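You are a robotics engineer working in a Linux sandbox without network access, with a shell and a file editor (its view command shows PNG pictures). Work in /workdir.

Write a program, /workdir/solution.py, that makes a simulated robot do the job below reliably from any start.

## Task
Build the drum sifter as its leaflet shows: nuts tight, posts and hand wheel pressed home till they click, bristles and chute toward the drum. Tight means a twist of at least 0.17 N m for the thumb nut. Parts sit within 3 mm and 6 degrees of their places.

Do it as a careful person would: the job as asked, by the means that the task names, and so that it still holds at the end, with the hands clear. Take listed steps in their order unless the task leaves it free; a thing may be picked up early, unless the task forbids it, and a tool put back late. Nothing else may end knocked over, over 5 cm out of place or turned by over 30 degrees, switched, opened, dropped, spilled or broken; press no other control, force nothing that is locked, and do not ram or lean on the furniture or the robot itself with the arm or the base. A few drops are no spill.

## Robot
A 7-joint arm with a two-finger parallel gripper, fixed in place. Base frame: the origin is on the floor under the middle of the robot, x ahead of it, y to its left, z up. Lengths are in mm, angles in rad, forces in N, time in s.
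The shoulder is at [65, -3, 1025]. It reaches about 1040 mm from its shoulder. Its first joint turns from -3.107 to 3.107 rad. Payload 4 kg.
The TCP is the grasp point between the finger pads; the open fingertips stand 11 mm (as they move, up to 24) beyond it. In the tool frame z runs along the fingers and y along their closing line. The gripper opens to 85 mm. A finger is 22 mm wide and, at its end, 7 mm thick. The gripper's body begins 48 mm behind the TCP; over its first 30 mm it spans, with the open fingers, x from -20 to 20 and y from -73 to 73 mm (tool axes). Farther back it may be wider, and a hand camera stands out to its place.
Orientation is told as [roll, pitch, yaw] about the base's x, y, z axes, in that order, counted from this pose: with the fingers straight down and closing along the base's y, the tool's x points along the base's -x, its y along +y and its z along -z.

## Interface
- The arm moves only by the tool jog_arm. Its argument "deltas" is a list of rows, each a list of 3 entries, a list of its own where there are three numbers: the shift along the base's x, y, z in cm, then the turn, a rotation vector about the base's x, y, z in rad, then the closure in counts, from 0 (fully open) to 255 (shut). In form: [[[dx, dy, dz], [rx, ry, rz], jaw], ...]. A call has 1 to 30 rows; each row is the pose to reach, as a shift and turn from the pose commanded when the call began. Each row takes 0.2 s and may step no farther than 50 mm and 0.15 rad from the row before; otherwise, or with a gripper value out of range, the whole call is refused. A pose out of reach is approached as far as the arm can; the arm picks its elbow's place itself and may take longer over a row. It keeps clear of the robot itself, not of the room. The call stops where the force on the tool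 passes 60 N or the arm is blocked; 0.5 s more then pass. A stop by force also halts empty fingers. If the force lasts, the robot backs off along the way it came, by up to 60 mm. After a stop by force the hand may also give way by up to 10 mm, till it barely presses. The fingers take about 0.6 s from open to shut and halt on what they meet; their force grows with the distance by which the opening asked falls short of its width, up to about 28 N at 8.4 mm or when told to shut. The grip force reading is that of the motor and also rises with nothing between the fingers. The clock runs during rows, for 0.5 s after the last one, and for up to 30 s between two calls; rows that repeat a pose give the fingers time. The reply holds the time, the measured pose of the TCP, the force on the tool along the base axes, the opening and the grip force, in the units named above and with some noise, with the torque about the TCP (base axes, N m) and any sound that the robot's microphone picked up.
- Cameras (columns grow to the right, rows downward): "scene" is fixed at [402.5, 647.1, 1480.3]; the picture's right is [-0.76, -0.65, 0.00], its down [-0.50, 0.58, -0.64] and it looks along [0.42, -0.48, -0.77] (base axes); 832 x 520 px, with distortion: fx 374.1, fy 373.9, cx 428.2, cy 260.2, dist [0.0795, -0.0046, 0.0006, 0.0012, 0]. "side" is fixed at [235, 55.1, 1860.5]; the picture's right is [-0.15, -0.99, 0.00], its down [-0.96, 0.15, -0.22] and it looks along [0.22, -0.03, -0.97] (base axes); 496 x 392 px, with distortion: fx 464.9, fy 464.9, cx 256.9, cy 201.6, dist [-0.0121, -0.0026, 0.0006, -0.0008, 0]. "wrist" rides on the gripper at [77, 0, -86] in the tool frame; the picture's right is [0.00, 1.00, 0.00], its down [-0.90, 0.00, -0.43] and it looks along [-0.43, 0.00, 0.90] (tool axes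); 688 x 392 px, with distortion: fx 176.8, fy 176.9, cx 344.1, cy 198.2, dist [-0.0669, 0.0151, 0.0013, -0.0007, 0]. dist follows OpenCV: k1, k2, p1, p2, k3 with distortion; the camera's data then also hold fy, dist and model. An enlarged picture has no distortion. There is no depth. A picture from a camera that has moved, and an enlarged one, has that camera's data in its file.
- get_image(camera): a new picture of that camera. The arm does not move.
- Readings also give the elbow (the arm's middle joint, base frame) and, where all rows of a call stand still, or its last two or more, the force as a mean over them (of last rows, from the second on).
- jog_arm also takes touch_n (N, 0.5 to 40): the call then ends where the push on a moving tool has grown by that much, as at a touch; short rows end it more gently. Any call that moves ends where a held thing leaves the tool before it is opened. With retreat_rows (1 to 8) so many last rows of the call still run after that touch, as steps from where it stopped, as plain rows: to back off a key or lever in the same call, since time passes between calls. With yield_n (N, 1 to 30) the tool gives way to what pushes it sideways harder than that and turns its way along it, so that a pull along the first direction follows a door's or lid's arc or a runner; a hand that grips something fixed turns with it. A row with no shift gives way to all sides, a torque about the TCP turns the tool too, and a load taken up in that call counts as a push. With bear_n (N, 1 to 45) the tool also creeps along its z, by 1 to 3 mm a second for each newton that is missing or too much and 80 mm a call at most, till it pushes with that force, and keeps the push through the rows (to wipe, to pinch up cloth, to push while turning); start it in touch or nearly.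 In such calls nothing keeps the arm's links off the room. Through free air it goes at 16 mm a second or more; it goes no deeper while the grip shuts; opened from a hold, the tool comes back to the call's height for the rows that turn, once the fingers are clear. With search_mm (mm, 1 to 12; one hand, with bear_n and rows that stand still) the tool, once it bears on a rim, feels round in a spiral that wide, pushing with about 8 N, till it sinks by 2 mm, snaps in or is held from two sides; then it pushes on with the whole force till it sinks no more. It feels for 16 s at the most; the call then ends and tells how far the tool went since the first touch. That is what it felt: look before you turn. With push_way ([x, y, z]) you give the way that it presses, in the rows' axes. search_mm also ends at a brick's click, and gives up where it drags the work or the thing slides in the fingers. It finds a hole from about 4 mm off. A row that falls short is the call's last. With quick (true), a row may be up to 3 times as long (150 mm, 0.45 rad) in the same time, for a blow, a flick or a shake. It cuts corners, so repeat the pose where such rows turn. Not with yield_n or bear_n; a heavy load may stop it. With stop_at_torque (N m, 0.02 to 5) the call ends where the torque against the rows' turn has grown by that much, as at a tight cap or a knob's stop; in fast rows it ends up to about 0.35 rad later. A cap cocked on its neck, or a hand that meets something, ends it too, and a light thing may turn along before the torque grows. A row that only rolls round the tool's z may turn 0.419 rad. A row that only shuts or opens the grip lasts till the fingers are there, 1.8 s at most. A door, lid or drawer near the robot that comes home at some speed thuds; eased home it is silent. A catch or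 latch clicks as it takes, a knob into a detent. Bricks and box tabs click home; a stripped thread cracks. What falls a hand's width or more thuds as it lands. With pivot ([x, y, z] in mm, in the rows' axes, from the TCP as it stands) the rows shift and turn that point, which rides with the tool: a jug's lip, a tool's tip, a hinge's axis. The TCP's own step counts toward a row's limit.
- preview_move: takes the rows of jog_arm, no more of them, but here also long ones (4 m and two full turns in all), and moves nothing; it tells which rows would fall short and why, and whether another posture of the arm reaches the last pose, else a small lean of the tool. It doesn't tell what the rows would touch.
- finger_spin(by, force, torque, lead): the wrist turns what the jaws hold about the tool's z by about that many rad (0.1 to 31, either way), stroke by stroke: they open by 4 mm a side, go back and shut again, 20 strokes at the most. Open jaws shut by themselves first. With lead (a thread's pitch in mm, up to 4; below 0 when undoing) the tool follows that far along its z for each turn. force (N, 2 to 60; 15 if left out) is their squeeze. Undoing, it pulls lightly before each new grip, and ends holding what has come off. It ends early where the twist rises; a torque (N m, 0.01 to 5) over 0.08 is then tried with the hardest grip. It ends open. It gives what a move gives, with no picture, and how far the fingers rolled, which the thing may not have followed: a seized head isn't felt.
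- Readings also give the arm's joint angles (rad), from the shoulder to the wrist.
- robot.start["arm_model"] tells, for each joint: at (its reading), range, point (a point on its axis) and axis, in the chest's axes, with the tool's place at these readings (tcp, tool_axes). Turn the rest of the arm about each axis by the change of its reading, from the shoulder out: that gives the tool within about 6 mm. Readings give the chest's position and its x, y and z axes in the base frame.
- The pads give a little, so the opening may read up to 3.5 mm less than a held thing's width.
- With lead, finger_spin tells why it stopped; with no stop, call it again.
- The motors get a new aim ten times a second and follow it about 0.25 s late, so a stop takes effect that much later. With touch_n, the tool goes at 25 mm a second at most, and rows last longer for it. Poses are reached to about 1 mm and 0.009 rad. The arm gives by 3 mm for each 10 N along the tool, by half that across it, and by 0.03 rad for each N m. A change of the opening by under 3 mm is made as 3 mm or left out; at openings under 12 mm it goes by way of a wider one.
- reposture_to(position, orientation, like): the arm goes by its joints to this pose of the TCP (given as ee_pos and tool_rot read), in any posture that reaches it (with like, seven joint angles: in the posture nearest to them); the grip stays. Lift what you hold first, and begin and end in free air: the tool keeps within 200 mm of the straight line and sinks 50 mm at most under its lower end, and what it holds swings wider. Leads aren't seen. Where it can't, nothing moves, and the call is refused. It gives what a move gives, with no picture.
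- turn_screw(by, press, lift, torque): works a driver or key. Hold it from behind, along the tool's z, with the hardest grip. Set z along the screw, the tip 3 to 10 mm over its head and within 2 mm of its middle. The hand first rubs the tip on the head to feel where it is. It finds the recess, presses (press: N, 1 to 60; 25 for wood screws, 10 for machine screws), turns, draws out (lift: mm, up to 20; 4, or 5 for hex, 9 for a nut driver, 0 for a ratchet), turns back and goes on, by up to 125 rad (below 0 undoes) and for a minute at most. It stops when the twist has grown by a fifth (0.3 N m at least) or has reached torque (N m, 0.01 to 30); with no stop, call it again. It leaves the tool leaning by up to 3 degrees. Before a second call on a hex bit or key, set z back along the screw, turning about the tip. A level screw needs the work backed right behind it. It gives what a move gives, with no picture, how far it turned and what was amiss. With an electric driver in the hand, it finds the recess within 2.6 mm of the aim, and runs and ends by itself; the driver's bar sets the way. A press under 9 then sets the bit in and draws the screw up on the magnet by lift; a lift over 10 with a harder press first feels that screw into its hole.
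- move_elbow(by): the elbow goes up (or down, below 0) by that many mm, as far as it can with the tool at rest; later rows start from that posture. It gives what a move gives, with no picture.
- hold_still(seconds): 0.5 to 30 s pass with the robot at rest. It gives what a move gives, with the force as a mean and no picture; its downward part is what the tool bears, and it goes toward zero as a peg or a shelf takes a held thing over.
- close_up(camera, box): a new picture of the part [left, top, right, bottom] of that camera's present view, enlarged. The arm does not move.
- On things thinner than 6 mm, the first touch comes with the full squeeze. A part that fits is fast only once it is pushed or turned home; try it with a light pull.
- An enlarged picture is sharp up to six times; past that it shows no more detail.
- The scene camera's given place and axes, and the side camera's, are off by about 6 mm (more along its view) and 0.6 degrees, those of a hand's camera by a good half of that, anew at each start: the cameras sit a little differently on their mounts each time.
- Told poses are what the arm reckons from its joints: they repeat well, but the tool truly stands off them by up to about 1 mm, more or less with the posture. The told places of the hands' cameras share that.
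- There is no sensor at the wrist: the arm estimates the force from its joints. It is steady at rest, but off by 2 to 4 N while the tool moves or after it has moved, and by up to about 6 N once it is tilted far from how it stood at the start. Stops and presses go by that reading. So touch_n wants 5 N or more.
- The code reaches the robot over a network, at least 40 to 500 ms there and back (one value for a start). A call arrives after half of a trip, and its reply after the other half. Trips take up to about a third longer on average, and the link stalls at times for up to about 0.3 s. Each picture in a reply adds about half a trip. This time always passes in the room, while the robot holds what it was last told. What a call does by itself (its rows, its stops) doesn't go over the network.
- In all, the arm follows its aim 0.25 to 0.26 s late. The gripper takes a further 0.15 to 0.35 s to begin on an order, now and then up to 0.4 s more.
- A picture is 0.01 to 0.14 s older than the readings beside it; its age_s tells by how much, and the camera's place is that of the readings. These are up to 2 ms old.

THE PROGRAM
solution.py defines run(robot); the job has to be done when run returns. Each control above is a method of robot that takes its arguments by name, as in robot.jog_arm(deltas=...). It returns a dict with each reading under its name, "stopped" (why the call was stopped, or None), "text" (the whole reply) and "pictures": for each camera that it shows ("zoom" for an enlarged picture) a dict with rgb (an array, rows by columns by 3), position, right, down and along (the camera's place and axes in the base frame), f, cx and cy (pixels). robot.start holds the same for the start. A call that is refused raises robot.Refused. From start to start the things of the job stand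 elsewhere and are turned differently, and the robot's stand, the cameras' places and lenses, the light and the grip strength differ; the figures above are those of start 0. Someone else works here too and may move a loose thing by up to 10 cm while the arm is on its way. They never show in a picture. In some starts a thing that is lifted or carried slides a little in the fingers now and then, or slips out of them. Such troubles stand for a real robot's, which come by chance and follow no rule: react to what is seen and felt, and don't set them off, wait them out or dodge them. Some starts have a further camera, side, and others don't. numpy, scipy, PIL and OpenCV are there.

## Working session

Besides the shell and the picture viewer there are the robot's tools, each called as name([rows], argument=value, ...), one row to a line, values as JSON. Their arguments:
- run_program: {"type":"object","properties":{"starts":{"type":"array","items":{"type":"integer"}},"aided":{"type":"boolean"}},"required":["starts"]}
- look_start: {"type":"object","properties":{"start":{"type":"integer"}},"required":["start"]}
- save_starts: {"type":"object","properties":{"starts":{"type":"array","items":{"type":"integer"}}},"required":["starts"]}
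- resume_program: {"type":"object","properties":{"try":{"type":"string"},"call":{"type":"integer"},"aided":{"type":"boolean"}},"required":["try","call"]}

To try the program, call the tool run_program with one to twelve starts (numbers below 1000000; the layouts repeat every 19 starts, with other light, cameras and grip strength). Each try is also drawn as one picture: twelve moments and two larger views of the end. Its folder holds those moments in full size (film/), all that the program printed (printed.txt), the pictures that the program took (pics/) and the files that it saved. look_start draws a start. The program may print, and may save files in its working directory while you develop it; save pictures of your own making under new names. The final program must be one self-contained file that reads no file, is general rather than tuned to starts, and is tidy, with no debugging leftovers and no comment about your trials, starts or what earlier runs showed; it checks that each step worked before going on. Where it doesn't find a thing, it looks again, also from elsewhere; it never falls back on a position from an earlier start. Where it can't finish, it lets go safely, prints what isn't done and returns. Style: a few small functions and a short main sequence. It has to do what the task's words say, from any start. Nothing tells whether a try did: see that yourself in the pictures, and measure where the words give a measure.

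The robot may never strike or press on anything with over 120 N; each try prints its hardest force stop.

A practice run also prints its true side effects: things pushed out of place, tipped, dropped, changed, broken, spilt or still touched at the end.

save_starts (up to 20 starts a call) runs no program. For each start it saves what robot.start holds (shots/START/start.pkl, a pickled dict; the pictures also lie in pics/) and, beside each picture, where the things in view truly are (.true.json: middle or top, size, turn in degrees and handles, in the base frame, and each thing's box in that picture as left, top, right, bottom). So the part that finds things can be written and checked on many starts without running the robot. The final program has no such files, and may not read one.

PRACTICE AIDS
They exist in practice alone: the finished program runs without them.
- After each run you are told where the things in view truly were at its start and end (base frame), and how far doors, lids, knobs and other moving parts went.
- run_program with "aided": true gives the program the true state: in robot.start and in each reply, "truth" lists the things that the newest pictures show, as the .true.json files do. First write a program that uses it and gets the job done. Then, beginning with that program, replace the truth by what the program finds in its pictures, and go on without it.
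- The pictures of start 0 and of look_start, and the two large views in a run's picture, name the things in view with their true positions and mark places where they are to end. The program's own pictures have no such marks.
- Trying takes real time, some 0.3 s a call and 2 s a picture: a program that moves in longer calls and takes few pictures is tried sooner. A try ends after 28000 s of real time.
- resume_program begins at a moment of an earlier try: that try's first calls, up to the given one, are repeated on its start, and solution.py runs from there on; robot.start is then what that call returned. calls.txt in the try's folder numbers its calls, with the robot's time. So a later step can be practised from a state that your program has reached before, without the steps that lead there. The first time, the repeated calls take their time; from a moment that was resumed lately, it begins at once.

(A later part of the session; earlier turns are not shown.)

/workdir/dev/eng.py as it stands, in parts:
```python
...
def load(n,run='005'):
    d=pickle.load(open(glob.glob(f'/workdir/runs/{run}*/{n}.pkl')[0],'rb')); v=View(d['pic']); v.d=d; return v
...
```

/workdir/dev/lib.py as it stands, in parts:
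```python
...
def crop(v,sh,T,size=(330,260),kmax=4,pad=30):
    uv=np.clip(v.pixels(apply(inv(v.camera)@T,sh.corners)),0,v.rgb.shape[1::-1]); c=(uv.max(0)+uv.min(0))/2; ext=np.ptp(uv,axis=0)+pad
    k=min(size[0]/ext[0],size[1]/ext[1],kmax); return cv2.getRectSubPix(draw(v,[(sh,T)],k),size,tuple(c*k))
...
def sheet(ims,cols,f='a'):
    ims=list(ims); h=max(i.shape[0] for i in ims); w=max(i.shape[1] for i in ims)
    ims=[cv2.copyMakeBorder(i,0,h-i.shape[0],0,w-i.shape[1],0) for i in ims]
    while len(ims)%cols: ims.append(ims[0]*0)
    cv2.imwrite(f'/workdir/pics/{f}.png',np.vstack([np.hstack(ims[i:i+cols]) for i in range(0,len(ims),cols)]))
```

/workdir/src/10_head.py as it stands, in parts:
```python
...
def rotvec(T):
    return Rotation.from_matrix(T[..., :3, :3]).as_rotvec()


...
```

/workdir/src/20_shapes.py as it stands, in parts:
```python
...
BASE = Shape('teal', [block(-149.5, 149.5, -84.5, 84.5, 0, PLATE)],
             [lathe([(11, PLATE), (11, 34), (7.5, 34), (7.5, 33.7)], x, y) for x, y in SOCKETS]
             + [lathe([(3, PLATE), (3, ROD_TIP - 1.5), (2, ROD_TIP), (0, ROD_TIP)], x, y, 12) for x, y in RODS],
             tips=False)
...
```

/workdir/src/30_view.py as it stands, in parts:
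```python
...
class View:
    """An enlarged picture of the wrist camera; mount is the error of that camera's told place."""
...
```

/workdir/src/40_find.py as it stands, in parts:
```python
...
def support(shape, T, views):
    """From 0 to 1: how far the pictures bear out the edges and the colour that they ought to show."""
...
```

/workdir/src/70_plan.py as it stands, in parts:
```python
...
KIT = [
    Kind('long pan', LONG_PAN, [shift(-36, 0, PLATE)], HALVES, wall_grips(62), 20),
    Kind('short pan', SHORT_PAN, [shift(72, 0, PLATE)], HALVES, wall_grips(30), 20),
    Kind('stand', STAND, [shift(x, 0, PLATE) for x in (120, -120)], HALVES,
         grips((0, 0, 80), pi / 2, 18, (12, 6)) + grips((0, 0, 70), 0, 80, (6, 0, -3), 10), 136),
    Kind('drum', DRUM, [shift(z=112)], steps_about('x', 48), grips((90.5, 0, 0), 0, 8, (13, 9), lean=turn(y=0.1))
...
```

```bash
cd /workdir; sed -n '/==== PART/,$p' runs/016_start3/log.txt | cut -c1-220 | grep -v 'circle/travel\|real'
```

```text
   90 ==== PART long pan <-36.0 0.0 18.0 | 0.000 0.000 0.000>
  126 found long pan 119 [0.49, 0.46] <385.4 230.4 738.7 | 0.000 -0.000 -0.895> moved [-0.1, -0.0, 0.2] pics [0, 1]
  126 offset long pan 197 -19 0.674 False
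  126 plan 20.3 w 3 gc 0 lean [7.6, 7.6] q [[0.2, 0.6, -0.5, 2.0], [0.2, 0.8, 0.0, 1.6]]
  129   . pick/grip [330.3, 182.9, 872.6] F [-0.7, 2.0, -0.2] w 15.2 
  132   . pick/travel [426.2, 180.4, 860.3] F [0.9, 1.4, -1.8] w 15.2 
  132 found long pan hover [0.68] <385.3 230.3 738.7 | 0.000 -0.000 -0.896> moved [-0.1, -0.1, 0.0] pics [2]
  135   . pick [425.7, 178.3, 799.0] F [-2.5, 1.8, 0.9] w 15.2 
  137   . pick [423.7, 182.4, 775.8] F [-1.5, 2.1, -0.4] w 15.2 
  138   . pick/grip [423.7, 182.5, 775.9] F [-0.8, 2.3, -1.2] w 2.8 
  140   . <module> [423.2, 183.1, 811.2] F [0.2, 0.7, -0.8] w 2.8 
  143   . align/travel [577.1, 119.7, 814.4] F [-2.2, 0.7, -1.7] w 2.8 
  143 found base track [0.53] <576.4 145.7 739.7 | 0.000 0.000 -1.569> moved [0.0, 0.1, 0.0] pics [3]
  143 hold 0 0.45/0.43 in tool <0.4 0.2 -0.5 | 0.003 0.001 0.000> pics 4
  143 change <-0.4 -0.2 0.5 | -0.003 -0.001 -0.000>
  144   . fit_in/align [575.4, 120.3, 814.3] F [-0.9, 1.7, -0.8] w 2.8 
  147   . lay/advance [576.7, 119.9, 794.0] F [-1.2, 1.1, -0.3] w 2.8 stopped in row 10: the force on the tool changed by as much as was asked; the commanded pose now lies on the row's line, as far along as the tool got
  148   . release/grip [576.7, 119.9, 793.9] F [-1.0, 1.3, -0.8] w 10 
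  150   . <module>/release [576.4, 116.2, 843.6] F [-0.1, 0.7, -0.8] w 10 
  156 found long pan 119 [0.62, 0.61] <577.2 181.1 756.7 | -0.000 -0.000 1.571> moved [0.4, -0.2, -0.4] pics [5, 6]
  156 offset long pan 1 -0.95 0.000852 False
  156 ==== PART short pan <72.0 0.0 18.0 | 0.000 0.000 0.000>
  165 found short pan 98.1 [0.66, 0.66] <393.8 93.6 738.7 | 0.000 0.000 -1.693> moved [-0.4, 0.3, -0.1] pics [7, 8]
  165 offset short pan 184 -18.9 0.124 False
  165 plan 8.37 w 3 gc 0 lean [16.8, 16.8] q [[0.5, 0.6, 1.3, 2.0], [-0.5, 0.6, -0.8, 1.8]]
  168   . pick/grip [394.7, 88.3, 850.7] F [-2.0, 0.2, -0.2] w 14.8 
  169   . pick/travel [443.9, 76.6, 859.3] F [-1.4, 2.3, -0.9] w 14.8 
  169 found short pan hover [0.62] <393.7 93.7 738.7 | 0.000 0.000 -1.689> moved [-0.2, 0.1, -0.1] pics [9]
  172   . pick [445.8, 77.5, 798.4] F [0.3, 0.2, -1.6] w 14.8 
  174   . pick [441.9, 84.5, 773.8] F [-0.9, 0.0, -0.2] w 14.8 
  176   . pick/grip [441.9, 84.4, 774.0] F [-0.9, 0.5, 0.1] w 2.8 
  177   . <module> [441.9, 84.4, 809.4] F [0.7, 1.6, -1.1] w 2.8 
  184   . align/travel [527.1, 77.0, 853.3] F [-0.4, -1.0, 0.0] w 2.8 
  185   . align/travel [526.9, 77.4, 813.6] F [1.0, 1.9, -0.5] w 2.8 
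  185 found base track [0.33] <576.4 145.8 739.7 | 0.000 0.000 -1.570> moved [0.1, 0.1, 0.0] pics [10]
  185 hold 0 0.42/0.38 in tool <0.5 0.7 -0.9 | -0.008 -0.037 0.001> pics 11
  185 change <-0.3 -0.7 0.9 | 0.008 0.037 -0.000>
  186   . fit_in/align [526.2, 76.6, 811.4] F [-0.6, 0.2, -1.0] w 2.8 
  189   . lay/advance [526.8, 76.5, 793.4] F [0.8, 1.1, 0.3] w 2.8 stopped in row 10: the force on the tool changed by as much as was asked; the commanded pose now lies on the row's line, as far along as the tool got
  190   . release/grip [526.8, 76.5, 793.4] F [0.9, 0.8, -0.3] w 10 
  192   . <module>/release [523.1, 83.2, 842.2] F [-1.0, -1.0, 0.4] w 10 
  198 found short pan 98.1 [0.64, 0.64] <577.7 74.6 756.7 | 0.000 -0.000 1.577> moved [0.8, 0.7, -2.1] pics [12, 13]
  198 offset short pan 1.42 -0.929 0.00543 False
  198 ==== PART stand <120.0 0.0 18.0 | 0.000 0.000 0.000>
  206 found stand 105 [0.66, 0.66] <606.0 505.9 747.8 | 0.000 0.000 -1.570> moved [-0.4, -0.3, -0.3] pics [14, 15]
  206 offset stand 481 -9.81 0.000467 False
  206 plan 4.24 w 18 gc 2 lean [15.0, 15.0] q [[-0.2, 1.2, 0.9, 0.7], [-0.0, 0.5, 0.1, 1.8]]
  209   . pick/grip [558.6, 450.0, 917.2] F [-0.6, -0.3, 0.4] w 30 
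  213   . pick/travel [595.1, 506.2, 930.2] F [-0.6, 0.3, -0.8] w 30 
  213 found stand hover [0.61] <605.2 505.6 747.7 | 0.000 -0.000 1.573> moved [-0.8, -0.3, -0.2] pics [16]
  216   . pick [593.5, 505.7, 869.2] F [-0.3, -0.7, 0.5] w 30 
  218   . pick [601.2, 505.1, 845.9] F [0.6, 2.1, -0.5] w 30 
  219   . pick/grip [601.2, 505.2, 846.0] F [0.6, 2.0, -0.3] w 18 
  220   . <module> [600.9, 505.1, 880.9] F [1.5, -0.2, -3.1] w 18 
  225   . align/travel [572.5, 26.0, 992.0] F [-0.5, 0.4, -1.7] w 18 
  225 found base track [0.59] <576.4 144.9 739.7 | 0.000 0.000 -1.571> moved [-0.0, -1.0, -0.0] pics [17]
  225 hold 1 0.37/0.63 in tool <-1.0 0.3 1.8 | 0.005 -0.064 0.002> pics 18
  225 change <0.8 0.7 -1.8 | -0.005 0.064 -0.002>
  226   . fit_in/align [572.8, 25.5, 994.4] F [0.5, -0.7, -1.6] w 18 
  226 found base track [0.56] <576.3 145.2 739.7 | 0.000 0.000 -1.571> moved [-0.1, 0.4, 0.0] pics [19]
  226 hold 0 0.66/0.58 in tool <-0.2 0.1 0.6 | 0.001 -0.014 -0.000> pics 20
  226 change <0.0 -0.5 -0.7 | -0.001 0.014 0.001>
  227   . fit_in/align [572.9, 25.5, 994.1] F [-0.6, 0.9, -1.5] w 18 
  229   . lay/advance [573.1, 24.9, 981.8] F [-1.4, 0.6, 2.0] w 18 stopped in row 8: the force on the tool changed by as much as was asked; the commanded pose now lies on the row's line, as far along as the tool got
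  246   . lay/feel [572.7, 24.9, 980.6] F [0.4, -0.1, 7.2] w 18 the tool went since the first touch: [-0.3, -0.1, -1.3]
  248   . lay/advance [571.8, 25.0, 980.1] F [-1.4, 0.3, 0.6] w 18 stopped in row 3: the force on the tool changed by as much as was asked; the commanded pose now lies on the row's line, as far along as the tool got
  259   . lay/feel [570.1, 27.0, 899.8] F [-0.5, -0.8, 0.5] w 18 the tool went since the first touch: [-1.0, 2.4, -80.2]
  263   . lay/advance [570.4, 26.4, 855.4] F [-0.3, -0.3, 1.5] w 18 
  264   . release/grip [570.3, 26.6, 855.2] F [-1.0, 0.5, 0.9] w 25.2 
  266   . <module>/release [560.1, 27.3, 904.1] F [-1.1, 0.2, -0.9] w 25.2 
  270 found stand 105 [0.65, 0.65] <576.8 25.3 757.2 | 0.000 -0.000 1.571> moved [3.3, -0.5, 2.8] pics [21, 22]
  270 offset stand 0.482 -0.469 0.000263 False
  270 ==== PART stand <-120.0 0.0 18.0 | 0.000 0.000 0.000>
  279 found stand 105 [0.53, 0.55] <606.0 455.8 747.9 | 0.000 -0.000 1.571> moved [-0.3, -0.2, -0.6] pics [23, 24]
  279 offset stand 193 -9.76 0.000111 False
  279 plan 2.1 w 18 gc 0 lean [15.0, 15.0] q [[-0.2, 1.0, 0.9, 0.9], [-0.2, 0.7, 0.7, 1.6]]
  282   . pick/grip [546.7, 390.1, 906.9] F [-0.1, -0.5, -1.5] w 30.4 
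  286   . pick/travel [596.3, 455.7, 924.2] F [-0.9, -0.3, 0.0] w 30.4 
  286 found stand hover [0.54] <605.4 455.6 747.7 | 0.000 -0.000 1.574> moved [-0.6, -0.2, -0.2] pics [25]
  289   . pick [596.1, 455.6, 864.0] F [1.0, 0.0, 0.1] w 30.4 
  290   . pick [601.9, 455.5, 839.7] F [-0.1, 0.7, 1.4] w 30.4 
  292   . pick/grip [601.8, 455.2, 839.5] F [-0.8, 0.8, 1.8] w 18 
  293   . <module> [601.3, 455.2, 875.0] F [0.0, 1.4, -0.4] w 18 
  296   . align/travel [573.3, 265.0, 985.1] F [0.7, 0.2, 0.6] w 18 
  296 found base track [0.58] <576.6 145.9 739.7 | 0.000 0.000 -1.569> moved [0.3, 0.7, 0.0] pics [26]
  296 hold 1 0.33/0.57 in tool <-1.5 -0.6 1.8 | -0.007 -0.082 -0.008> pics 27
  296 change <1.4 -0.0 -1.8 | 0.008 0.082 0.006>
  297   . fit_in/align [573.1, 265.8, 987.5] F [0.1, 1.2, -1.0] w 18 
  297 found base track [0.53] <576.4 145.9 739.7 | 0.000 0.000 -1.572> moved [-0.2, -0.0, 0.0] pics [28]
  297 hold 0 0.65/0.61 in tool <-0.2 0.4 -0.4 | 0.004 0.002 0.002> pics 29
  297 change <0.2 -0.4 0.4 | -0.005 -0.002 -0.000>
  298   . fit_in/align [574.1, 265.3, 987.3] F [0.4, 0.0, -1.0] w 18 
  300   . lay/advance [574.9, 265.7, 975.2] F [-0.3, 1.9, -0.2] w 18 stopped in row 8: the force on the tool changed by as much as was asked; the commanded pose now lies on the row's line, as far along as the tool got
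  317   . lay/feel [576.4, 263.5, 974.3] F [-1.4, 2.2, 6.2] w 18 the tool went since the first touch: [1.4, -1.8, -0.8]
  319   . lay/advance [580.2, 263.4, 972.2] F [0.2, 0.7, -1.4] w 18 stopped in row 5: the force on the tool changed by as much as was asked; the commanded pose now lies on the row's line, as far along as the tool got
  336   . lay/feel [579.1, 266.9, 971.7] F [-1.2, -2.1, 7.4] w 18 the tool went since the first touch: [-1.4, 3.4, 0.0]
  337   . lay/advance [579.5, 266.7, 971.7] F [-0.4, -2.1, 0.7] w 18 stopped in row 3: the force on the tool changed by as much as was asked; the commanded pose now lies on the row's line, as far along as the tool got
  354   . lay/feel [578.8, 270.1, 971.8] F [-3.1, 0.3, 8.2] w 18 the tool went since the first touch: [-0.7, 3.4, 0.1]
  356   . lay/advance [578.9, 270.1, 971.8] F [-2.0, -0.2, -0.5] w 18 stopped in row 4: the force on the tool changed by as much as was asked; the commanded pose now lies on the row's line, as far along as the tool got
  357   . fit_in [574.5, 265.6, 986.9] F [0.6, 1.4, -1.0] w 18 
  359   . align/travel [573.9, 264.9, 987.3] F [-0.4, 0.6, -1.3] w 18 
  359 found base track [0.6] <576.6 145.6 739.7 | 0.000 0.000 -1.572> moved [0.2, -0.3, -0.0] pics [30]
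  359 hold 0 0.56/0.56 in tool <2.8 0.3 -1.1 | -0.000 -0.014 0.003> pics 31
  359 change <-2.5 -0.0 1.2 | -0.000 0.014 -0.003>
  360   . fit_in/align [572.2, 265.3, 985.4] F [0.8, 0.8, -2.5] w 18 
  360 found base track [0.6] <576.3 146.0 739.7 | 0.000 0.000 -1.572> moved [-0.3, 0.3, 0.0] pics [32]
  360 hold 0 0.59/0.55 in tool <-0.1 -0.5 -0.9 | -0.006 -0.010 -0.002> pics 33
  360 change <-0.2 0.2 0.8 | 0.006 0.010 0.001>
  361   . fit_in/align [572.1, 266.1, 985.1] F [0.5, -0.2, -0.9] w 18 
  363   . lay/advance [572.0, 265.2, 971.4] F [-0.7, 0.5, -0.8] w 18 stopped in row 9: the force on the tool changed by as much as was asked; the commanded pose now lies on the row's line, as far along as the tool got
  367   . lay/feel [572.0, 265.6, 957.6] F [-1.5, 0.1, 2.0] w 18 the tool went since the first touch: [0.5, -0.4, -13.5] stopped in row 3: it sank and bears again, or is held from two sides
  368   . lay/advance [571.5, 265.2, 956.7] F [-0.9, 0.2, -1.1] w 18 stopped in row 4: the force on the tool changed by as much as was asked; the commanded pose now lies on the row's line, as far along as the tool got
  381   . lay/feel [571.4, 265.6, 877.6] F [1.1, -0.1, -0.8] w 18 
  384   . lay/advance [571.5, 265.8, 847.5] F [-1.9, 0.4, -0.6] w 18 stopped in row 14: the force on the tool changed by as much as was asked; the commanded pose now lies on the row's line, as far along as the tool got
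  385   . release/grip [571.5, 265.8, 847.5] F [-1.2, 0.4, -0.4] w 25.2 
  387   . <module>/release [561.6, 265.5, 895.9] F [-0.3, 1.0, -0.5] w 25.2 
  392 found stand 105 [0.68, 0.68] <577.0 266.6 756.9 | 0.000 -0.000 1.573> moved [1.8, 0.3, 0.3] pics [34, 35]
  392 offset stand 0.899 -0.79 0.00281 False
  392 ==== PART drum <0.0 0.0 112.0 | 0.000 0.000 0.000>
  402 found drum 188 [0.61, 0.61] <378.2 -132.9 801.7 | -0.000 -0.000 -1.572> moved [-0.1, -0.1, 0.7] pics [36, 37]
  402 offset drum 342 -49.9 0.000665 False
  402 plan 10 w 8 gc 0 lean [5.7, 5.7] q [[0.1, 0.7, 0.8, 2.0], [0.1, 0.9, 1.5, 1.5]]
  405   . pick/grip [357.9, -165.4, 939.5] F [-0.6, 1.5, -0.4] w 20 
  407   . pick/travel [378.5, -226.5, 897.6] F [1.1, 1.6, -0.1] w 20 
  407 found drum hover [0.49] <378.1 -133.1 802.0 | -0.000 -0.000 -1.573> moved [-0.1, -0.2, 0.2] pics [38]
  410   . pick [378.0, -227.4, 838.3] F [-0.3, 0.9, 1.5] w 20 
  412   . pick [377.6, -224.7, 813.4] F [-1.7, 2.0, -0.2] w 20 
  413   . pick/grip [377.4, -224.7, 813.3] F [-1.9, 2.4, -0.2] w 7.6 
  415   . <module> [377.3, -224.8, 848.9] F [-0.9, 2.5, -3.2] w 7.6 
  418   . align/travel [576.7, 53.8, 884.9] F [0.3, 2.8, -2.5] w 7.6 
  418 found base track [0.56] <576.3 145.8 739.7 | 0.000 0.000 -1.570> moved [-0.0, -0.1, -0.0] pics [39]
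  418 hold 0 0.46/0.44 in tool <-0.1 -0.9 -0.3 | -0.002 0.039 -0.006> pics 40
  418 change <0.2 0.8 0.3 | 0.002 -0.039 0.004>
  420   . fit_in/align [575.4, 55.0, 884.5] F [1.2, 2.8, -4.9] w 7.6 
  422   . lay/advance [574.8, 53.8, 864.1] F [-1.7, 1.4, -3.4] w 7.6 stopped in row 11: the force on the tool changed by as much as was asked; the commanded pose now lies on the row's line, as far along as the tool got
  424   . release/grip [575.0, 54.1, 864.3] F [-0.6, 2.1, 0.3] w 15.2 
  425   . <module>/release [575.9, 49.8, 913.6] F [1.0, 0.9, -1.0] w 15.2 
  430 found drum 188 [0.54, 0.54] <576.3 146.8 851.9 | -0.000 0.000 -1.570> moved [0.7, 1.2, -2.1] pics [41, 42]
  430 offset drum 0.933 0.228 0.000185 False
  430 ==== PART keeper <120.0 0.0 118.0 | 0.000 0.000 0.000>
  438 found keeper 81.4 [0.79, 0.77] <606.9 385.0 748.2 | 0.000 0.000 -2.730> moved [-0.6, -0.1, -0.0] pics [43, 44]
  438 offset keeper 360 -109 1.16 False
  438 plan 32 w 18 gc 0 lean [0.0, 0.0] q [[0.0, 1.2, -1.4, 0.8], [0.0, 1.0, 0.0, 1.5]]
  440   . pick/grip [501.3, 394.6, 844.8] F [-1.8, 0.4, 1.1] w 30 
  444   . pick/travel [607.1, 385.6, 861.7] F [0.0, 1.6, -0.1] w 30 
  444 found keeper hover [0.81] <607.6 384.8 748.2 | 0.000 0.000 -2.732> moved [0.7, -0.2, 0.0] pics [45]
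  448   . pick [607.3, 384.1, 800.3] F [1.6, 1.1, -0.6] w 30 
  449   . pick [607.4, 384.8, 776.8] F [0.0, 2.1, 0.6] w 30 
  450   . pick/grip [608.0, 385.3, 776.7] F [0.1, 1.3, 0.8] w 18 
  452   . <module> [607.8, 384.7, 812.1] F [1.6, 0.5, -1.1] w 18 
  457   . align/travel [576.6, 25.9, 921.4] F [-0.9, 1.6, -0.2] w 18 
  457 found base track [0.49] <576.3 145.4 739.7 | 0.000 0.000 -1.571> moved [0.1, -0.4, -0.0] pics [46]
  457 hold 7 0.18/0.22 in tool <5.9 -0.1 2.3 | 0.004 0.003 -0.006> pics 47
  457 change <-6.0 0.4 -2.3 | -0.004 -0.003 0.007>
  458   . fit_in/align [570.6, 25.9, 922.6] F [-0.4, 2.8, -1.2] w 18 
  458 found base track [0.46] <576.3 145.5 739.7 | -0.000 0.000 -1.572> moved [-0.1, 0.1, 0.0] pics [48]
  458 hold 8 0.25/0.27 in tool <4.1 -0.2 3.1 | -0.001 0.155 0.007> pics 49
  458 change <-3.7 0.1 -3.7 | 0.001 -0.155 -0.007>
  460   . fit_in/align [566.9, 25.1, 927.2] F [-0.9, 2.8, 0.7] w 18 
  460 found base track [0.5] <576.7 145.5 739.7 | -0.000 0.000 -1.569> moved [0.4, -0.0, -0.0] pics [50]
  460 hold 4 0.29/0.30 in tool <6.1 -0.0 -3.9 | -0.010 -0.108 -0.001> pics 51
  460 change <-4.9 0.0 4.4 | 0.010 0.108 -0.002>
  461   . fit_in/align [561.8, 25.5, 924.3] F [-1.4, 2.4, -0.4] w 18 
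  463   . lay/advance [561.8, 25.5, 911.6] F [0.5, 1.7, 1.8] w 18 stopped in row 8: the force on the tool changed by as much as was asked; the commanded pose now lies on the row's line, as far along as the tool got
  480   . lay/feel [562.6, 21.3, 910.0] F [0.5, 3.4, 7.1] w 18 the tool went since the first touch: [0.5, -3.9, -1.3]
  482   . lay/advance [561.7, 21.2, 905.9] F [3.2, 0.8, 1.1] w 18 stopped in row 5: the force on the tool changed by as much as was asked; the commanded pose now lies on the row's line, as far along as the tool got
  491   . lay/feel [566.0, 12.6, 885.8] F [0.2, 2.1, 0.1] w 18 the tool went since the first touch: [4.0, -7.9, -18.2] stopped in row 3: it sank and bears again, or is held from two sides
  492   . lay/advance [566.2, 12.6, 885.7] F [0.6, 2.2, 1.3] w 18 
  494   . release/grip [566.1, 12.8, 884.6] F [-0.3, 2.6, -0.7] w 24.8 
  495   . <module>/release [567.4, 13.0, 935.2] F [-1.5, -0.2, -0.3] w 24.8 
  500 found keeper 81.4 [0.47, 0.08] <621.4 -3.0 801.0 | -0.055 -2.153 2.278> moved [39.6, -20.7, -59.3] pics [52, 53]
  511 found keeper 260 [0.51, 0.11] <639.5 -6.1 748.1 | 1.186 -1.224 1.186> moved [18.1, -3.2, -53.3] pics [54, 55, 56]
  518 found keeper 81.4 [0.44, 0.54] <639.3 -5.7 748.3 | 1.183 -1.226 1.183> moved [-0.3, 0.4, 0.2] pics [57, 58]
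  518 offset keeper 72.5 -115 1.57 False
  518 plan 232 w 18 gc 0 lean [90.0, 0.0] q [[-1.3, 2.0, -2.5, 0.3], [0.0, 1.0, 0.0, 1.5]]
  518 plan 180 w 80 gc 14 lean [60.0, 30.0] q [[-0.9, 1.5, 2.4, 0.9], [1.1, 0.6, 0.5, 2.1]]
  521   . pick/grip [634.9, -1.7, 937.4] F [-2.3, 1.4, -0.5] w 85.2 
  525   . pick/travel [642.4, 18.7, 881.3] F [-3.6, 1.9, -1.9] w 85.2 stops so far: 1, the hardest at 71 N stopped in row 19: the force on the tool passed its limit at 71 N (the readings are from after the stop)
  525 found keeper hover [0.51] <639.2 -18.3 748.2 | -1.238 -1.190 -1.238> moved [0.3, -0.6, -0.0] pics [59]
  526   . pick [642.1, 17.8, 882.8] F [-2.1, -1.6, 2.1] w 85.2 stops so far: 1, the hardest at 71 N stopped in row 1: the force on the tool changed by as much as was asked; the commanded pose now lies on the row's line, 
  527   . release/grip [642.1, 17.8, 883.0] F [-2.0, -1.6, 2.0] w 85.2 stops so far: 1, the hardest at 71 N
  529   . pick/release [645.1, 43.7, 918.4] F [-0.1, -0.7, -1.2] w 85.2 stops so far: 1, the hardest at 71 N
  536 found keeper 81.4 [0.52, 0.52] <639.0 -17.9 748.8 | -1.235 -1.193 -1.235> moved [-0.2, 0.4, 0.5] pics [60, 61]
  536 offset keeper 72.7 -115 1.57 False
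  536 plan 232 w 18 gc 0 lean [90.0, 0.0] q [[-1.3, 2.0, -2.5, 0.3], [0.0, 1.0, 0.0, 1.5]]
  536 plan 180 w 80 gc 14 lean [60.0, 30.0] q [[-0.9, 1.5, 2.4, 0.9], [1.1, 0.6, 0.5, 2.1]]
  538   . pick/grip [664.7, 55.9, 880.1] F [0.0, -1.6, -0.1] w 85.2 stops so far: 1, the hardest at 71 N
  542   . pick/travel [644.1, 19.7, 882.3] F [-2.6, -0.8, 1.3] w 85.2 stops so far: 2, the hardest at 72 N stopped in row 16: the force on the tool passed its limit at 72 N (the readings are from after the stop)
  542 found keeper hover [0.56] <639.1 -17.7 748.7 | -1.237 -1.191 -1.237> moved [0.1, 0.2, -0.1] pics [62]
  543   . pick [644.0, 19.0, 883.2] F [-2.1, -1.6, 0.7] w 85.2 stops so far: 2, the hardest at 72 N stopped in row 1: the force on the tool changed by as much as was asked; the commanded pose now lies on the row's line, 
  544   . release/grip [644.1, 19.0, 883.6] F [-2.3, -2.0, 0.6] w 85.2 stops so far: 2, the hardest at 72 N
  545   . pick/release [647.2, 44.8, 919.5] F [1.0, -2.6, -0.9] w 85.2 stops so far: 2, the hardest at 72 N
  552 found keeper 81.4 [0.46, 0.54] <638.9 -17.7 748.6 | -1.234 -1.193 -1.234> moved [-0.2, 0.0, -0.1] pics [63, 64]
  552 offset keeper 72.5 -115 1.57 False
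  552 plan 232 w 18 gc 0 lean [90.0, 0.0] q [[-1.3, 2.0, -2.5, 0.3], [0.0, 1.0, 0.0, 1.5]]
  552 plan 180 w 80 gc 14 lean [60.0, 30.0] q [[-0.9, 1.5, 2.4, 0.9], [1.1, 0.6, 0.5, 2.1]]
  555   . pick/grip [664.8, 56.4, 881.3] F [0.3, -1.0, 0.9] w 85.2 stops so far: 2, the hardest at 72 N
  558   . pick/travel [645.4, 21.2, 881.4] F [-2.7, 0.7, -0.3] w 85.2 stops so far: 3, the hardest at 74 N stopped in row 16: the force on the tool passed its limit at 74 N (the readings are from after the stop)
  558 found keeper hover [0.48] <639.0 -18.6 748.5 | -1.237 -1.191 -1.237> moved [0.1, -0.9, -0.1] pics [65]
  560   . pick [645.3, 19.2, 882.8] F [-2.2, -1.2, 2.7] w 85.2 stops so far: 3, the hardest at 74 N stopped in row 1: the force on the tool changed by as much as was asked; the commanded pose now lies on the row's line, 
  560   . release/grip [645.4, 19.0, 883.3] F [-2.8, -0.1, 3.5] w 85.2 stops so far: 3, the hardest at 74 N
  562   . pick/release [648.4, 45.0, 918.1] F [1.2, -0.4, 0.7] w 85.2 stops so far: 3, the hardest at 74 N
  569 found keeper 81.4 [0.44, 0.37] <633.1 -8.7 748.9 | 0.937 -0.963 1.322> moved [-6.3, -1.7, 2.4] pics [66, 67]
  569 offset keeper 68.7 -113 1.23 False
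  569 plan 224 w 18 gc 0 lean [70.5, 0.0] q [[1.0, 1.7, -0.9, 0.9], [0.0, 1.0, 0.0, 1.5]]
  569 plan 167 w 80 gc 12 lean [55.5, 15.0] q [[0.9, 1.4, -2.4, 1.1], [0.1, 0.8, 0.2, 1.7]]
  571   . pick/grip [652.6, -44.4, 895.6] F [0.0, 1.8, -1.4] w 85.2 stops so far: 3, the hardest at 74 N
  577   . pick/travel [644.5, -45.9, 874.0] F [-3.3, 2.7, -2.6] w 85.2 stops so far: 4, the hardest at 74 N stopped in row 28: the force on the tool passed its limit at 67 N (the readings are from after the stop)
  577 found keeper hover [0.19] <633.8 -9.2 748.8 | 0.956 0.955 -1.358> moved [0.8, -0.5, -0.0] pics [68]
  586 found keeper 81.4 [0.58, 0.44] <639.5 -5.3 748.7 | 1.282 1.236 -1.202> moved [6.3, 3.1, -2.5] pics [69, 70]
  586 offset keeper 72.4 -115 1.51 False
  586 plan 230 w 18 gc 0 lean [86.4, 0.0] q [[-1.2, 2.0, 0.7, 0.4], [0.0, 1.0, 0.0, 1.5]]
  586 plan 179 w 80 gc 14 lean [56.4, 30.0] q [[-0.9, 1.5, 2.4, 1.0], [1.1, 0.6, 0.5, 2.1]]
  588   . pick/grip [580.9, -73.5, 879.5] F [-0.8, 2.2, 0.6] w 85.2 stops so far: 4, the hardest at 74 N
  594   . pick/travel [644.3, 20.8, 876.6] F [0.4, -0.8, 0.9] w 85.2 stops so far: 5, the hardest at 74 N stopped in row 26: the force on the tool passed its limit at 70 N (the readings are from after the stop)
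  594 found keeper hover [0.48] <639.2 -18.0 748.0 | -1.188 -1.148 -1.267> moved [0.2, -0.7, 0.0] pics [71]
  595   . pick [644.9, 18.8, 876.6] F [0.7, -1.9, 1.6] w 85.2 stops so far: 5, the hardest at 74 N stopped in row 1: the force on the tool changed by as much as was asked; the commanded pose now lies on the row's line, a
  596   . release/grip [643.9, 18.9, 876.8] F [0.3, -3.7, 1.7] w 85.2 stops so far: 5, the hardest at 74 N
  597   . pick/release [645.9, 43.9, 913.1] F [-0.1, 1.8, 0.0] w 85.2 stops so far: 5, the hardest at 74 N
  604 found keeper 81.4 [0.44, 0.52] <638.8 -17.6 748.6 | -1.235 -1.193 -1.235> moved [-0.4, 0.3, 0.2] pics [72, 73]
  604 offset keeper 72.4 -115 1.57 False
  604 plan 232 w 18 gc 0 lean [90.0, 0.0] q [[-1.3, 2.0, -2.5, 0.3], [0.0, 1.0, 0.0, 1.5]]
  604 plan 180 w 80 gc 14 lean [60.0, 30.0] q [[-0.9, 1.5, 2.4, 0.9], [1.1, 0.6, 0.5, 2.1]]
  606   . pick/grip [665.4, 56.0, 879.9] F [-2.1, 1.0, -1.7] w 85.2 stops so far: 5, the hardest at 74 N
  609   . pick/travel [643.5, 18.3, 880.7] F [0.8, -1.9, 1.9] w 85.2 stops so far: 6, the hardest at 74 N stopped in row 16: the force on the tool passed its limit at 72 N (the readings are from after the stop)
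  609 found keeper hover [0.53] <638.7 -18.0 748.5 | -1.237 -1.191 -1.237> moved [-0.1, -0.3, -0.1] pics [74]
  611   . pick [643.5, 18.5, 881.9] F [-0.5, -1.8, 0.9] w 85.2 stops so far: 6, the hardest at 74 N stopped in row 1: the force on the tool changed by as much as was asked; the commanded pose now lies on the row's line, 
  612   . release/grip [644.0, 18.2, 882.4] F [0.0, -3.0, 2.9] w 85.2 stops so far: 6, the hardest at 74 N
  613   . pick/release [644.9, 44.8, 917.8] F [0.2, -1.6, 1.1] w 85.2 stops so far: 6, the hardest at 74 N
  620 found keeper 81.4 [0.52, 0.52] <639.2 -5.8 748.6 | 1.235 1.192 -1.235> moved [0.1, 0.2, 0.1] pics [75, 76]
  620 offset keeper 72.5 -115 1.57 False
  620 plan 232 w 18 gc 0 lean [90.0, 0.0] q [[-1.3, 2.0, 0.6, 0.3], [0.0, 1.0, 0.0, 1.5]]
  620 plan 180 w 80 gc 14 lean [60.0, 30.0] q [[-0.9, 1.5, 2.4, 0.9], [1.1, 0.6, 0.5, 2.1]]
  622   . pick/grip [664.1, 56.5, 881.1] F [-2.5, -0.8, -0.4] w 85.2 stops so far: 6, the hardest at 74 N
  625   . pick/travel [646.3, 21.3, 882.6] F [0.2, 0.1, 0.4] w 85.2 stops so far: 7, the hardest at 74 N stopped in row 16: the force on the tool passed its limit at 74 N (the readings are from after the stop)
  625 found keeper hover [0.46] <639.3 -19.5 748.6 | -1.238 -1.190 -1.238> moved [0.5, -1.7, -0.0] pics [77]
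  627   . pick [646.8, 19.1, 883.5] F [-2.2, -2.2, 2.8] w 85.2 stops so far: 7, the hardest at 74 N stopped in row 1: the force on the tool changed by as much as was asked; the commanded pose now lies on the row's line, 
  628   . release/grip [646.8, 19.2, 883.9] F [-1.1, -2.6, 2.9] w 85.2 stops so far: 7, the hardest at 74 N
  629   . pick/release [648.4, 46.6, 919.9] F [2.8, -1.2, -0.8] w 85.2 stops so far: 7, the hardest at 74 N
  630   . _run_code/<module> [648.5, 45.2, 1049.5] F [0.0, -1.9, -0.8] w 85.2 stops so far: 7, the hardest at 74 N
```

View /workdir/runs/016_start3/film.png

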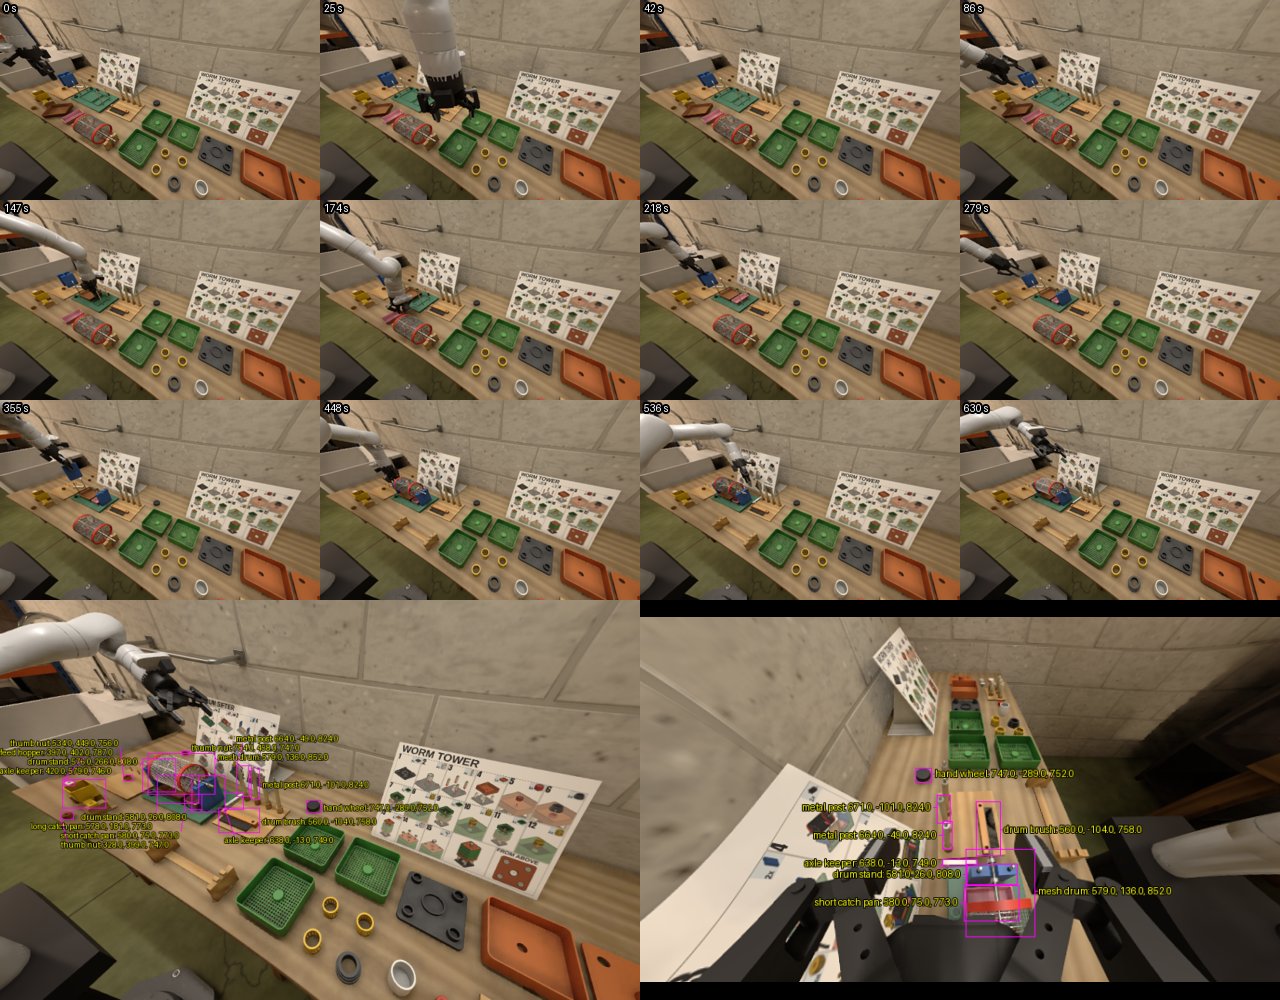

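```bash
cd /workdir/dev; cat > pics.py <<'E'
import sys,cv2,numpy as np,os
r=sys.argv[1]; cols=int(sys.argv[2]); ims=[cv2.imread(f'/workdir/runs/{r}/d{int(k):03d}.jpg') for k in sys.argv[3:]]
w=min(688,1500//cols); ims=[cv2.resize(i,(w,w*392//688),interpolation=cv2.INTER_AREA) for i in ims]
while len(ims)%cols: ims.append(ims[0]*0)
cv2.imwrite('/workdir/pics/a.png',np.vstack([np.hstack(ims[i:i+cols]) for i in range(0,len(ims),cols)]))
E
python3 pics.py 016_start3 2 17 18 29 33 47 51
```

```text
(no output)
```

View /workdir/pics/a.png

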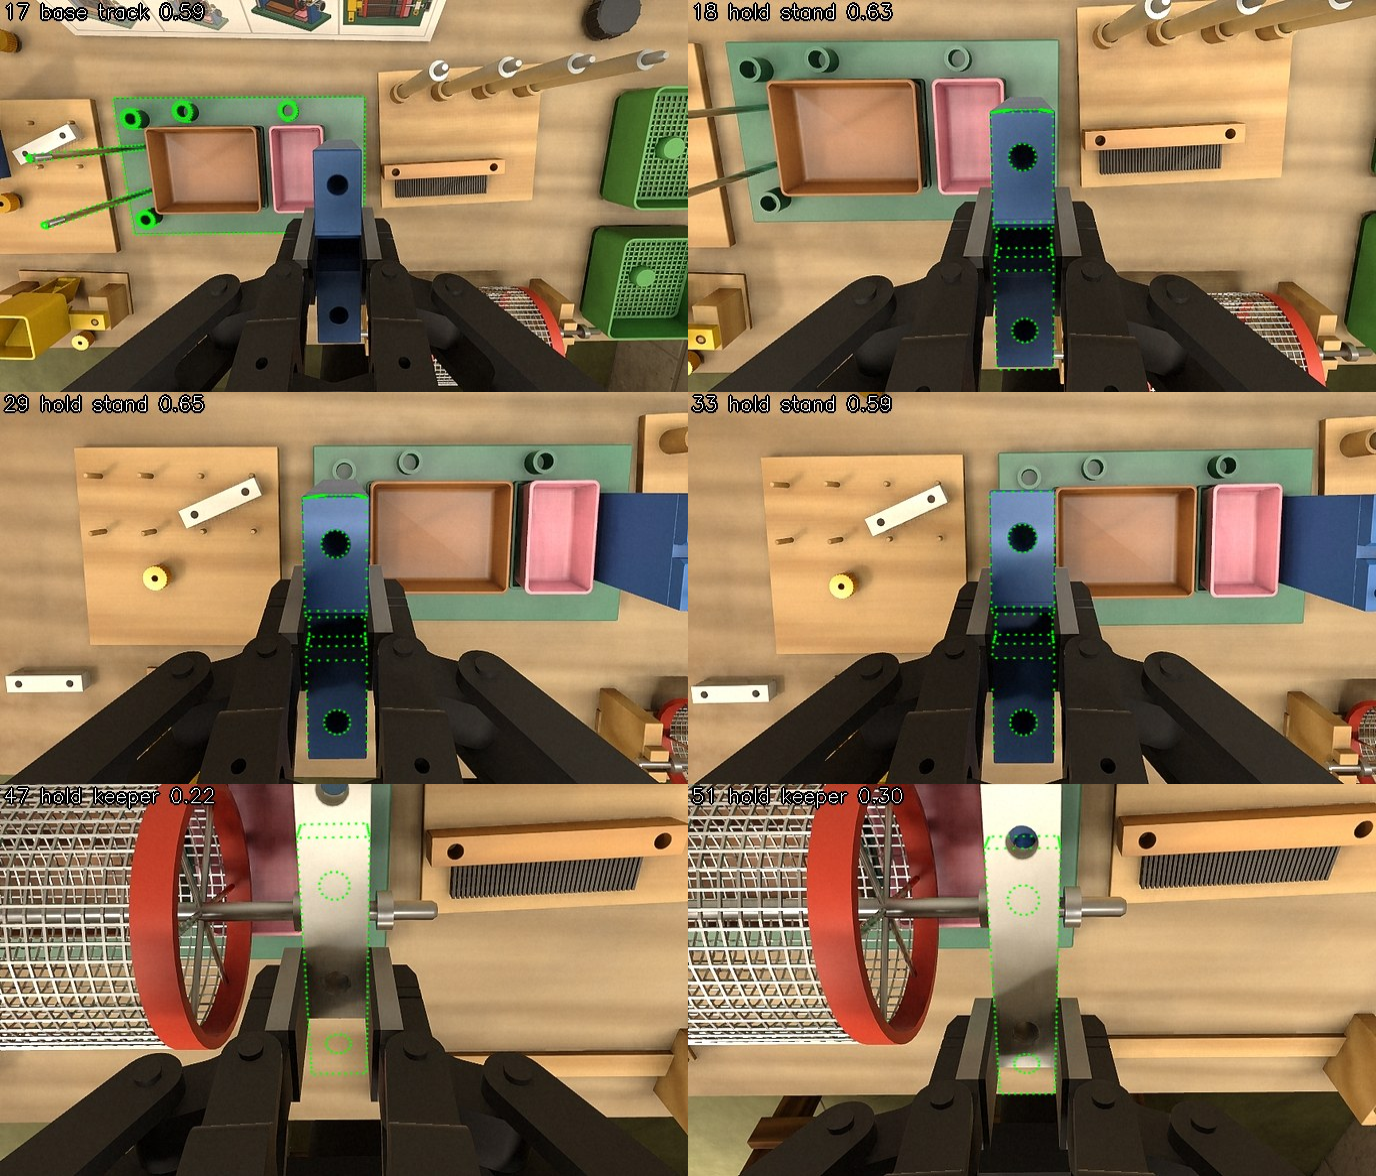

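```bash
cd /workdir/dev; cat >> lib.py <<'E'
KINDS={k.name:k.shape for k in KIT}; KINDS['base']=BASE
def unslim(d,wood):
    v=View(dict(rgb=d['rgb'],f=d['f'],cx=d['middle'][0],cy=d['middle'][1],position=d['told'][:3,3],right=d['told'][:3,0],down=d['told'][:3,1],along=d['told'][:3,2]),inv(d['told'])@d['camera'],wood)
    v.screens=d['screens'].astype(float); return v
def survey(r): return pickle.load(open(f'/workdir/runs/{r}/survey.pkl','rb'))
def case(r,k):
    d=pickle.load(open(f'/workdir/runs/{r}/v{k:03d}.pkl','rb')); w=survey(r)['wood']; d['views']=[unslim(v,w) for v in d['views']]; d['shape']=KINDS[d['name']]; return d
def F(a): return '<%.1f %.1f %.1f | %.3f %.3f %.3f>' % (*a[:3, 3], *rotvec(a))
E
cat > h1.py <<'E'
from lib import *
ims=[]
for r,k in [('016_start3',18),('016_start3',27)]:
    d=case(r,k); v=d['views'][0]
    for T in (d['was'],d['found'][0][0],d['found'][1][0]):
        ims.append(crop(v,d['shape'],T,(300,700),3,20)); print(F(inv(d['tool'])@T),support(d['shape'],T,[v]))
sheet(ims,6)
E
OMP_NUM_THREADS=1 python3 h1.py; cd ..; for s in 5 12; do sed -n '/==== PART/,$p' runs/016_start$s/log.txt | grep 'PART\|hold\|feel\|plan\|offset\|LOST' | cut -c1-150 | sed 's/the tool went since the first touch//' | head -70; done
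```

```text
<-21.8 -0.0 96.0 | -2.072 2.088 -0.275> 0.32384916251400336
<-21.7 -0.2 96.2 | -2.075 2.082 -0.270> 0.3683722903496345
<-28.8 -0.3 96.1 | -2.035 2.048 -0.331> 0.6864312684343662
<-20.1 0.2 89.6 | -2.083 2.085 -0.274> 0.22888789500347084
<-19.9 -0.8 89.4 | -2.081 2.080 -0.271> 0.3259493683703215
<-28.9 0.4 89.4 | -2.032 2.048 -0.363> 0.616258463965694
   99 ==== PART long pan <-36.0 0.0 18.0 | 0.000 0.000 0.000>
  138 offset long pan 179 -17.5 1.44 False
  138 plan 9.08 w 3 gc 0 lean [16.8, 16.8] q [[0.3, 0.6, -0.1, 2.1], [0.7, 0.5, 0.8, 2.1]]
  158 hold 0 0.47/0.44 in tool <0.3 1.2 -0.1 | 0.009 -0.005 -0.004> pics 4
  172 offset long pan 0.152 0.218 0.00632 False
  172 ==== PART short pan <72.0 0.0 18.0 | 0.000 0.000 0.000>
  181 offset short pan 161 -18.8 0.254 False
  181 plan 22.1 w 3 gc 0 lean [7.6, 7.6] q [[-0.1, 0.6, 1.3, 2.0], [0.1, 0.4, -1.8, 2.1]]
  202 hold 0 0.49/0.45 in tool <1.2 -1.3 -0.4 | -0.013 -0.003 -0.004> pics 11
  204 hold 0 0.49/0.45 in tool <-0.0 -0.4 0.0 | 0.001 -0.002 -0.001> pics 13
  218 offset short pan 0.541 0.73 0.0432 False
  218 ==== PART stand <120.0 0.0 18.0 | 0.000 0.000 0.000>
  226 offset stand 418 -9.24 0.0529 False
  226 plan 0 w 18 gc 0 lean [0.0, 0.0] q [[0.0, 1.0, 0.6, 1.4], [0.0, 0.8, -0.3, 1.7]]
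  247 hold 0 0.68/0.62 in tool <-0.3 -1.0 -0.8 | 0.000 0.004 0.001> pics 20
  271 offset stand 0.668 -0.0849 0.000518 False
  271 ==== PART stand <-120.0 0.0 18.0 | 0.000 0.000 0.000>
  281 offset stand 228 -8.87 0.0494 False
  281 plan 3.55e-15 w 18 gc 0 lean [0.0, 0.0] q [[0.0, 1.1, 0.7, 1.2], [0.0, 0.8, 0.2, 1.7]]
  299 hold 0 0.67/0.62 in tool <-0.1 -0.6 -0.8 | -0.003 0.005 0.002> pics 27
  322 offset stand 0.532 0.19 0.000452 False
  322 ==== PART drum <0.0 0.0 112.0 | 0.000 0.000 0.000>
  331 offset drum 320 -49.5 0.0644 False
  331 plan 9.92 w 8 gc 0 lean [5.7, 5.7] q [[0.1, 0.8, 0.5, 1.7], [0.1, 0.9, 1.2, 1.7]]
  349 hold 6 0.23/0.43 in tool <-1.1 1.5 -0.6 | -0.003 0.089 0.005> pics 34
  351 hold 0 0.46/0.43 in tool <0.3 -0.4 0.0 | -0.001 0.001 -0.001> pics 36
  365 offset drum 1.19 1.08 0.00581 False
  365 ==== PART keeper <120.0 0.0 118.0 | 0.000 0.000 0.000>
  374 offset keeper 464 -109 0.306 False
  374 plan 34 w 18 gc 2 lean [0.0, 0.0] q [[0.0, 0.7, 1.0, 1.6], [0.0, 0.9, -0.3, 1.6]]
  391 hold 0 0.52/0.48 in tool <-0.0 -0.2 0.4 | 0.000 -0.002 -0.001> pics 43
  406 offset keeper 0.609 0.654 0.00462 False
  406 ==== PART keeper <-120.0 0.0 118.0 | 0.000 0.000 0.000>
  416 offset keeper 350 -118 0.47 False
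  416 plan 101 w 18 gc 4 lean [0.0, 0.0] q [[-0.0, 1.3, 0.2, 0.6], [0.0, 0.9, 0.2, 1.6]]
  416 plan 25.7 w 18 gc 2 lean [15.0, 15.0] q [[-0.1, 0.7, 0.4, 1.2], [-0.5, 0.5, 2.6, 2.2]]
  436 hold 0 0.71/0.66 in tool <0.2 1.1 0.3 | -0.002 -0.006 0.005> pics 49
  452 offset keeper 171 -118 1.57 False
  452 plan 115 w 18 gc 2 lean [15.0, 15.0] q [[-0.5, 0.5, -0.6, 2.2], [0.1, 1.3, 0.2, 1.3]]
  452 plan 4.03 w 18 gc 2 lean [15.0, 15.0] q [[-0.5, 0.5, -0.6, 2.2], [-0.4, 0.6, -0.5, 2.1]]
  469 hold 0 0.63/0.58 in tool <-0.9 -1.6 0.6 | -0.002 -0.006 -0.013> pics 53
  484 offset keeper 170 -116 1.31 False
  484 plan 119 w 18 gc 2 lean [15.0, 15.0] q [[-0.3, 0.6, -0.5, 2.1], [0.1, 1.3, 0.2, 1.3]]
  484 plan 7.09 w 18 gc 2 lean [15.0, 15.0] q [[-0.3, 0.6, -0.5, 2.1], [-0.4, 0.6, -0.5, 2.1]]
  502 hold 0 0.61/0.57 in tool <-0.5 -1.1 0.8 | 0.000 -0.003 -0.000> pics 57
  517 offset keeper 171 -118 1.31 False
  517 plan 120 w 18 gc 2 lean [15.0, 15.0] q [[-0.4, 0.6, -0.5, 2.1], [0.1, 1.3, 0.2, 1.3]]
  517 plan 8.3 w 18 gc 4 lean [15.0, 15.0] q [[-0.3, 0.6, -0.5, 2.1], [0.4, 0.6, 0.5, 2.2]]
  538 hold 0 0.44/0.41 in tool <-1.8 0.7 0.2 | -0.002 -0.006 0.001> pics 61
  553 offset keeper 170 -118 0.781 False
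  553 plan 116 w 18 gc 2 lean [15.0, 15.0] q [[0.4, 0.6, 0.5, 2.2], [0.1, 1.3, 0.2, 1.3]]
  553 plan 4.66 w 18 gc 2 lean [15.0, 15.0] q [[0.4, 0.6, 0.5, 2.2], [-0.4, 0.6, -0.5, 2.1]]
  574 hold 0 0.42/0.39 in tool <1.4 -1.3 0.1 | 0.002 -0.010 0.000> pics 65
  589 offset keeper 171 -117 1.31 False
  589 plan 119 w 18 gc 2 lean [15.0, 15.0] q [[-0.3, 0.6, -0.5, 2.1], [0.1, 1.3, 0.2, 1.3]]
  589 plan 7.62 w 18 gc 2 lean [15.0, 15.0] q [[-0.3, 0.6, -0.5, 2.1], [-0.4, 0.6, -0.5, 2.1]]
  607 hold 0 0.46/0.43 in tool <-0.8 -1.1 0.4 | -0.002 -0.004 -0.010> pics 69
  621 offset keeper 170 -117 1.31 False
  621 plan 119 w 18 gc 2 lean [15.0, 15.0] q [[-0.3, 0.6, -0.5, 2.1], [0.1, 1.3, 0.2, 1.3]]
  621 plan 7.17 w 18 gc 2 lean [15.0, 15.0] q [[-0.3, 0.6, -0.5, 2.1], [-0.4, 0.6, -0.5, 2.1]]
  639 hold 0 0.46/0.43 in tool <-0.4 -1.0 1.0 | 0.002 -0.004 0.000> pics 73
  653 offset keeper 171 -117 1.31 False
  653 plan 120 w 18 gc 2 lean [15.0, 15.0] q [[-0.4, 0.6, -0.5, 2.1], [0.1, 1.3, 0.2, 1.3]]
  653 plan 8.84 w 18 gc 2 lean [15.0, 15.0] q [[-0.4, 0.6, -0.5, 2.1], [-0.4, 0.6, -0.5, 2.1]]
  671 hold 0 0.63/0.59 in tool <-0.8 -1.2 1.0 | -0.001 -0.001 -0.013> pics 77
   96 ==== PART long pan <-36.0 0.0 18.0 | 0.000 0.000 0.000>
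  133 offset long pan 182 -17.9 1.38 False
  133 plan 20.3 w 3 gc 0 lean [7.6, 7.6] q [[0.1, 0.7, -1.0, 1.9], [0.2, 0.7, -0.0, 1.8]]
  154 hold 0 0.39/0.35 in tool <1.5 1.0 -0.8 | 0.005 -0.000 -0.001> pics 4
  156 hold 0 0.40/0.38 in tool <0.6 0.2 -0.9 | -0.012 -0.003 -0.001> pics 6
  168 offset long pan 0.487 0.499 0.00178 False
  168 ==== PART short pan <72.0 0.0 18.0 | 0.000 0.000 0.000>
  177 offset short pan 179 -16.9 0.257 False
  177 plan 10.1 w 3 gc 0 lean [7.6, 7.6] q [[-0.2, 0.5, -2.2, 2.2], [0.2, 0.7, -0.2, 1.8]]
  204 hold 2 0.36/0.48 in tool <2.6 1.0 -1.2 | -0.003 0.011 0.004> pics 13
  206 hold 0 0.51/0.47 in tool <0.3 -0.1 0.3 | 0.001 0.000 -0.001> pics 15
  219 offset short pan 0.61 0.552 0.00109 False
  219 ==== PART stand <120.0 0.0 18.0 | 0.000 0.000 0.000>
```

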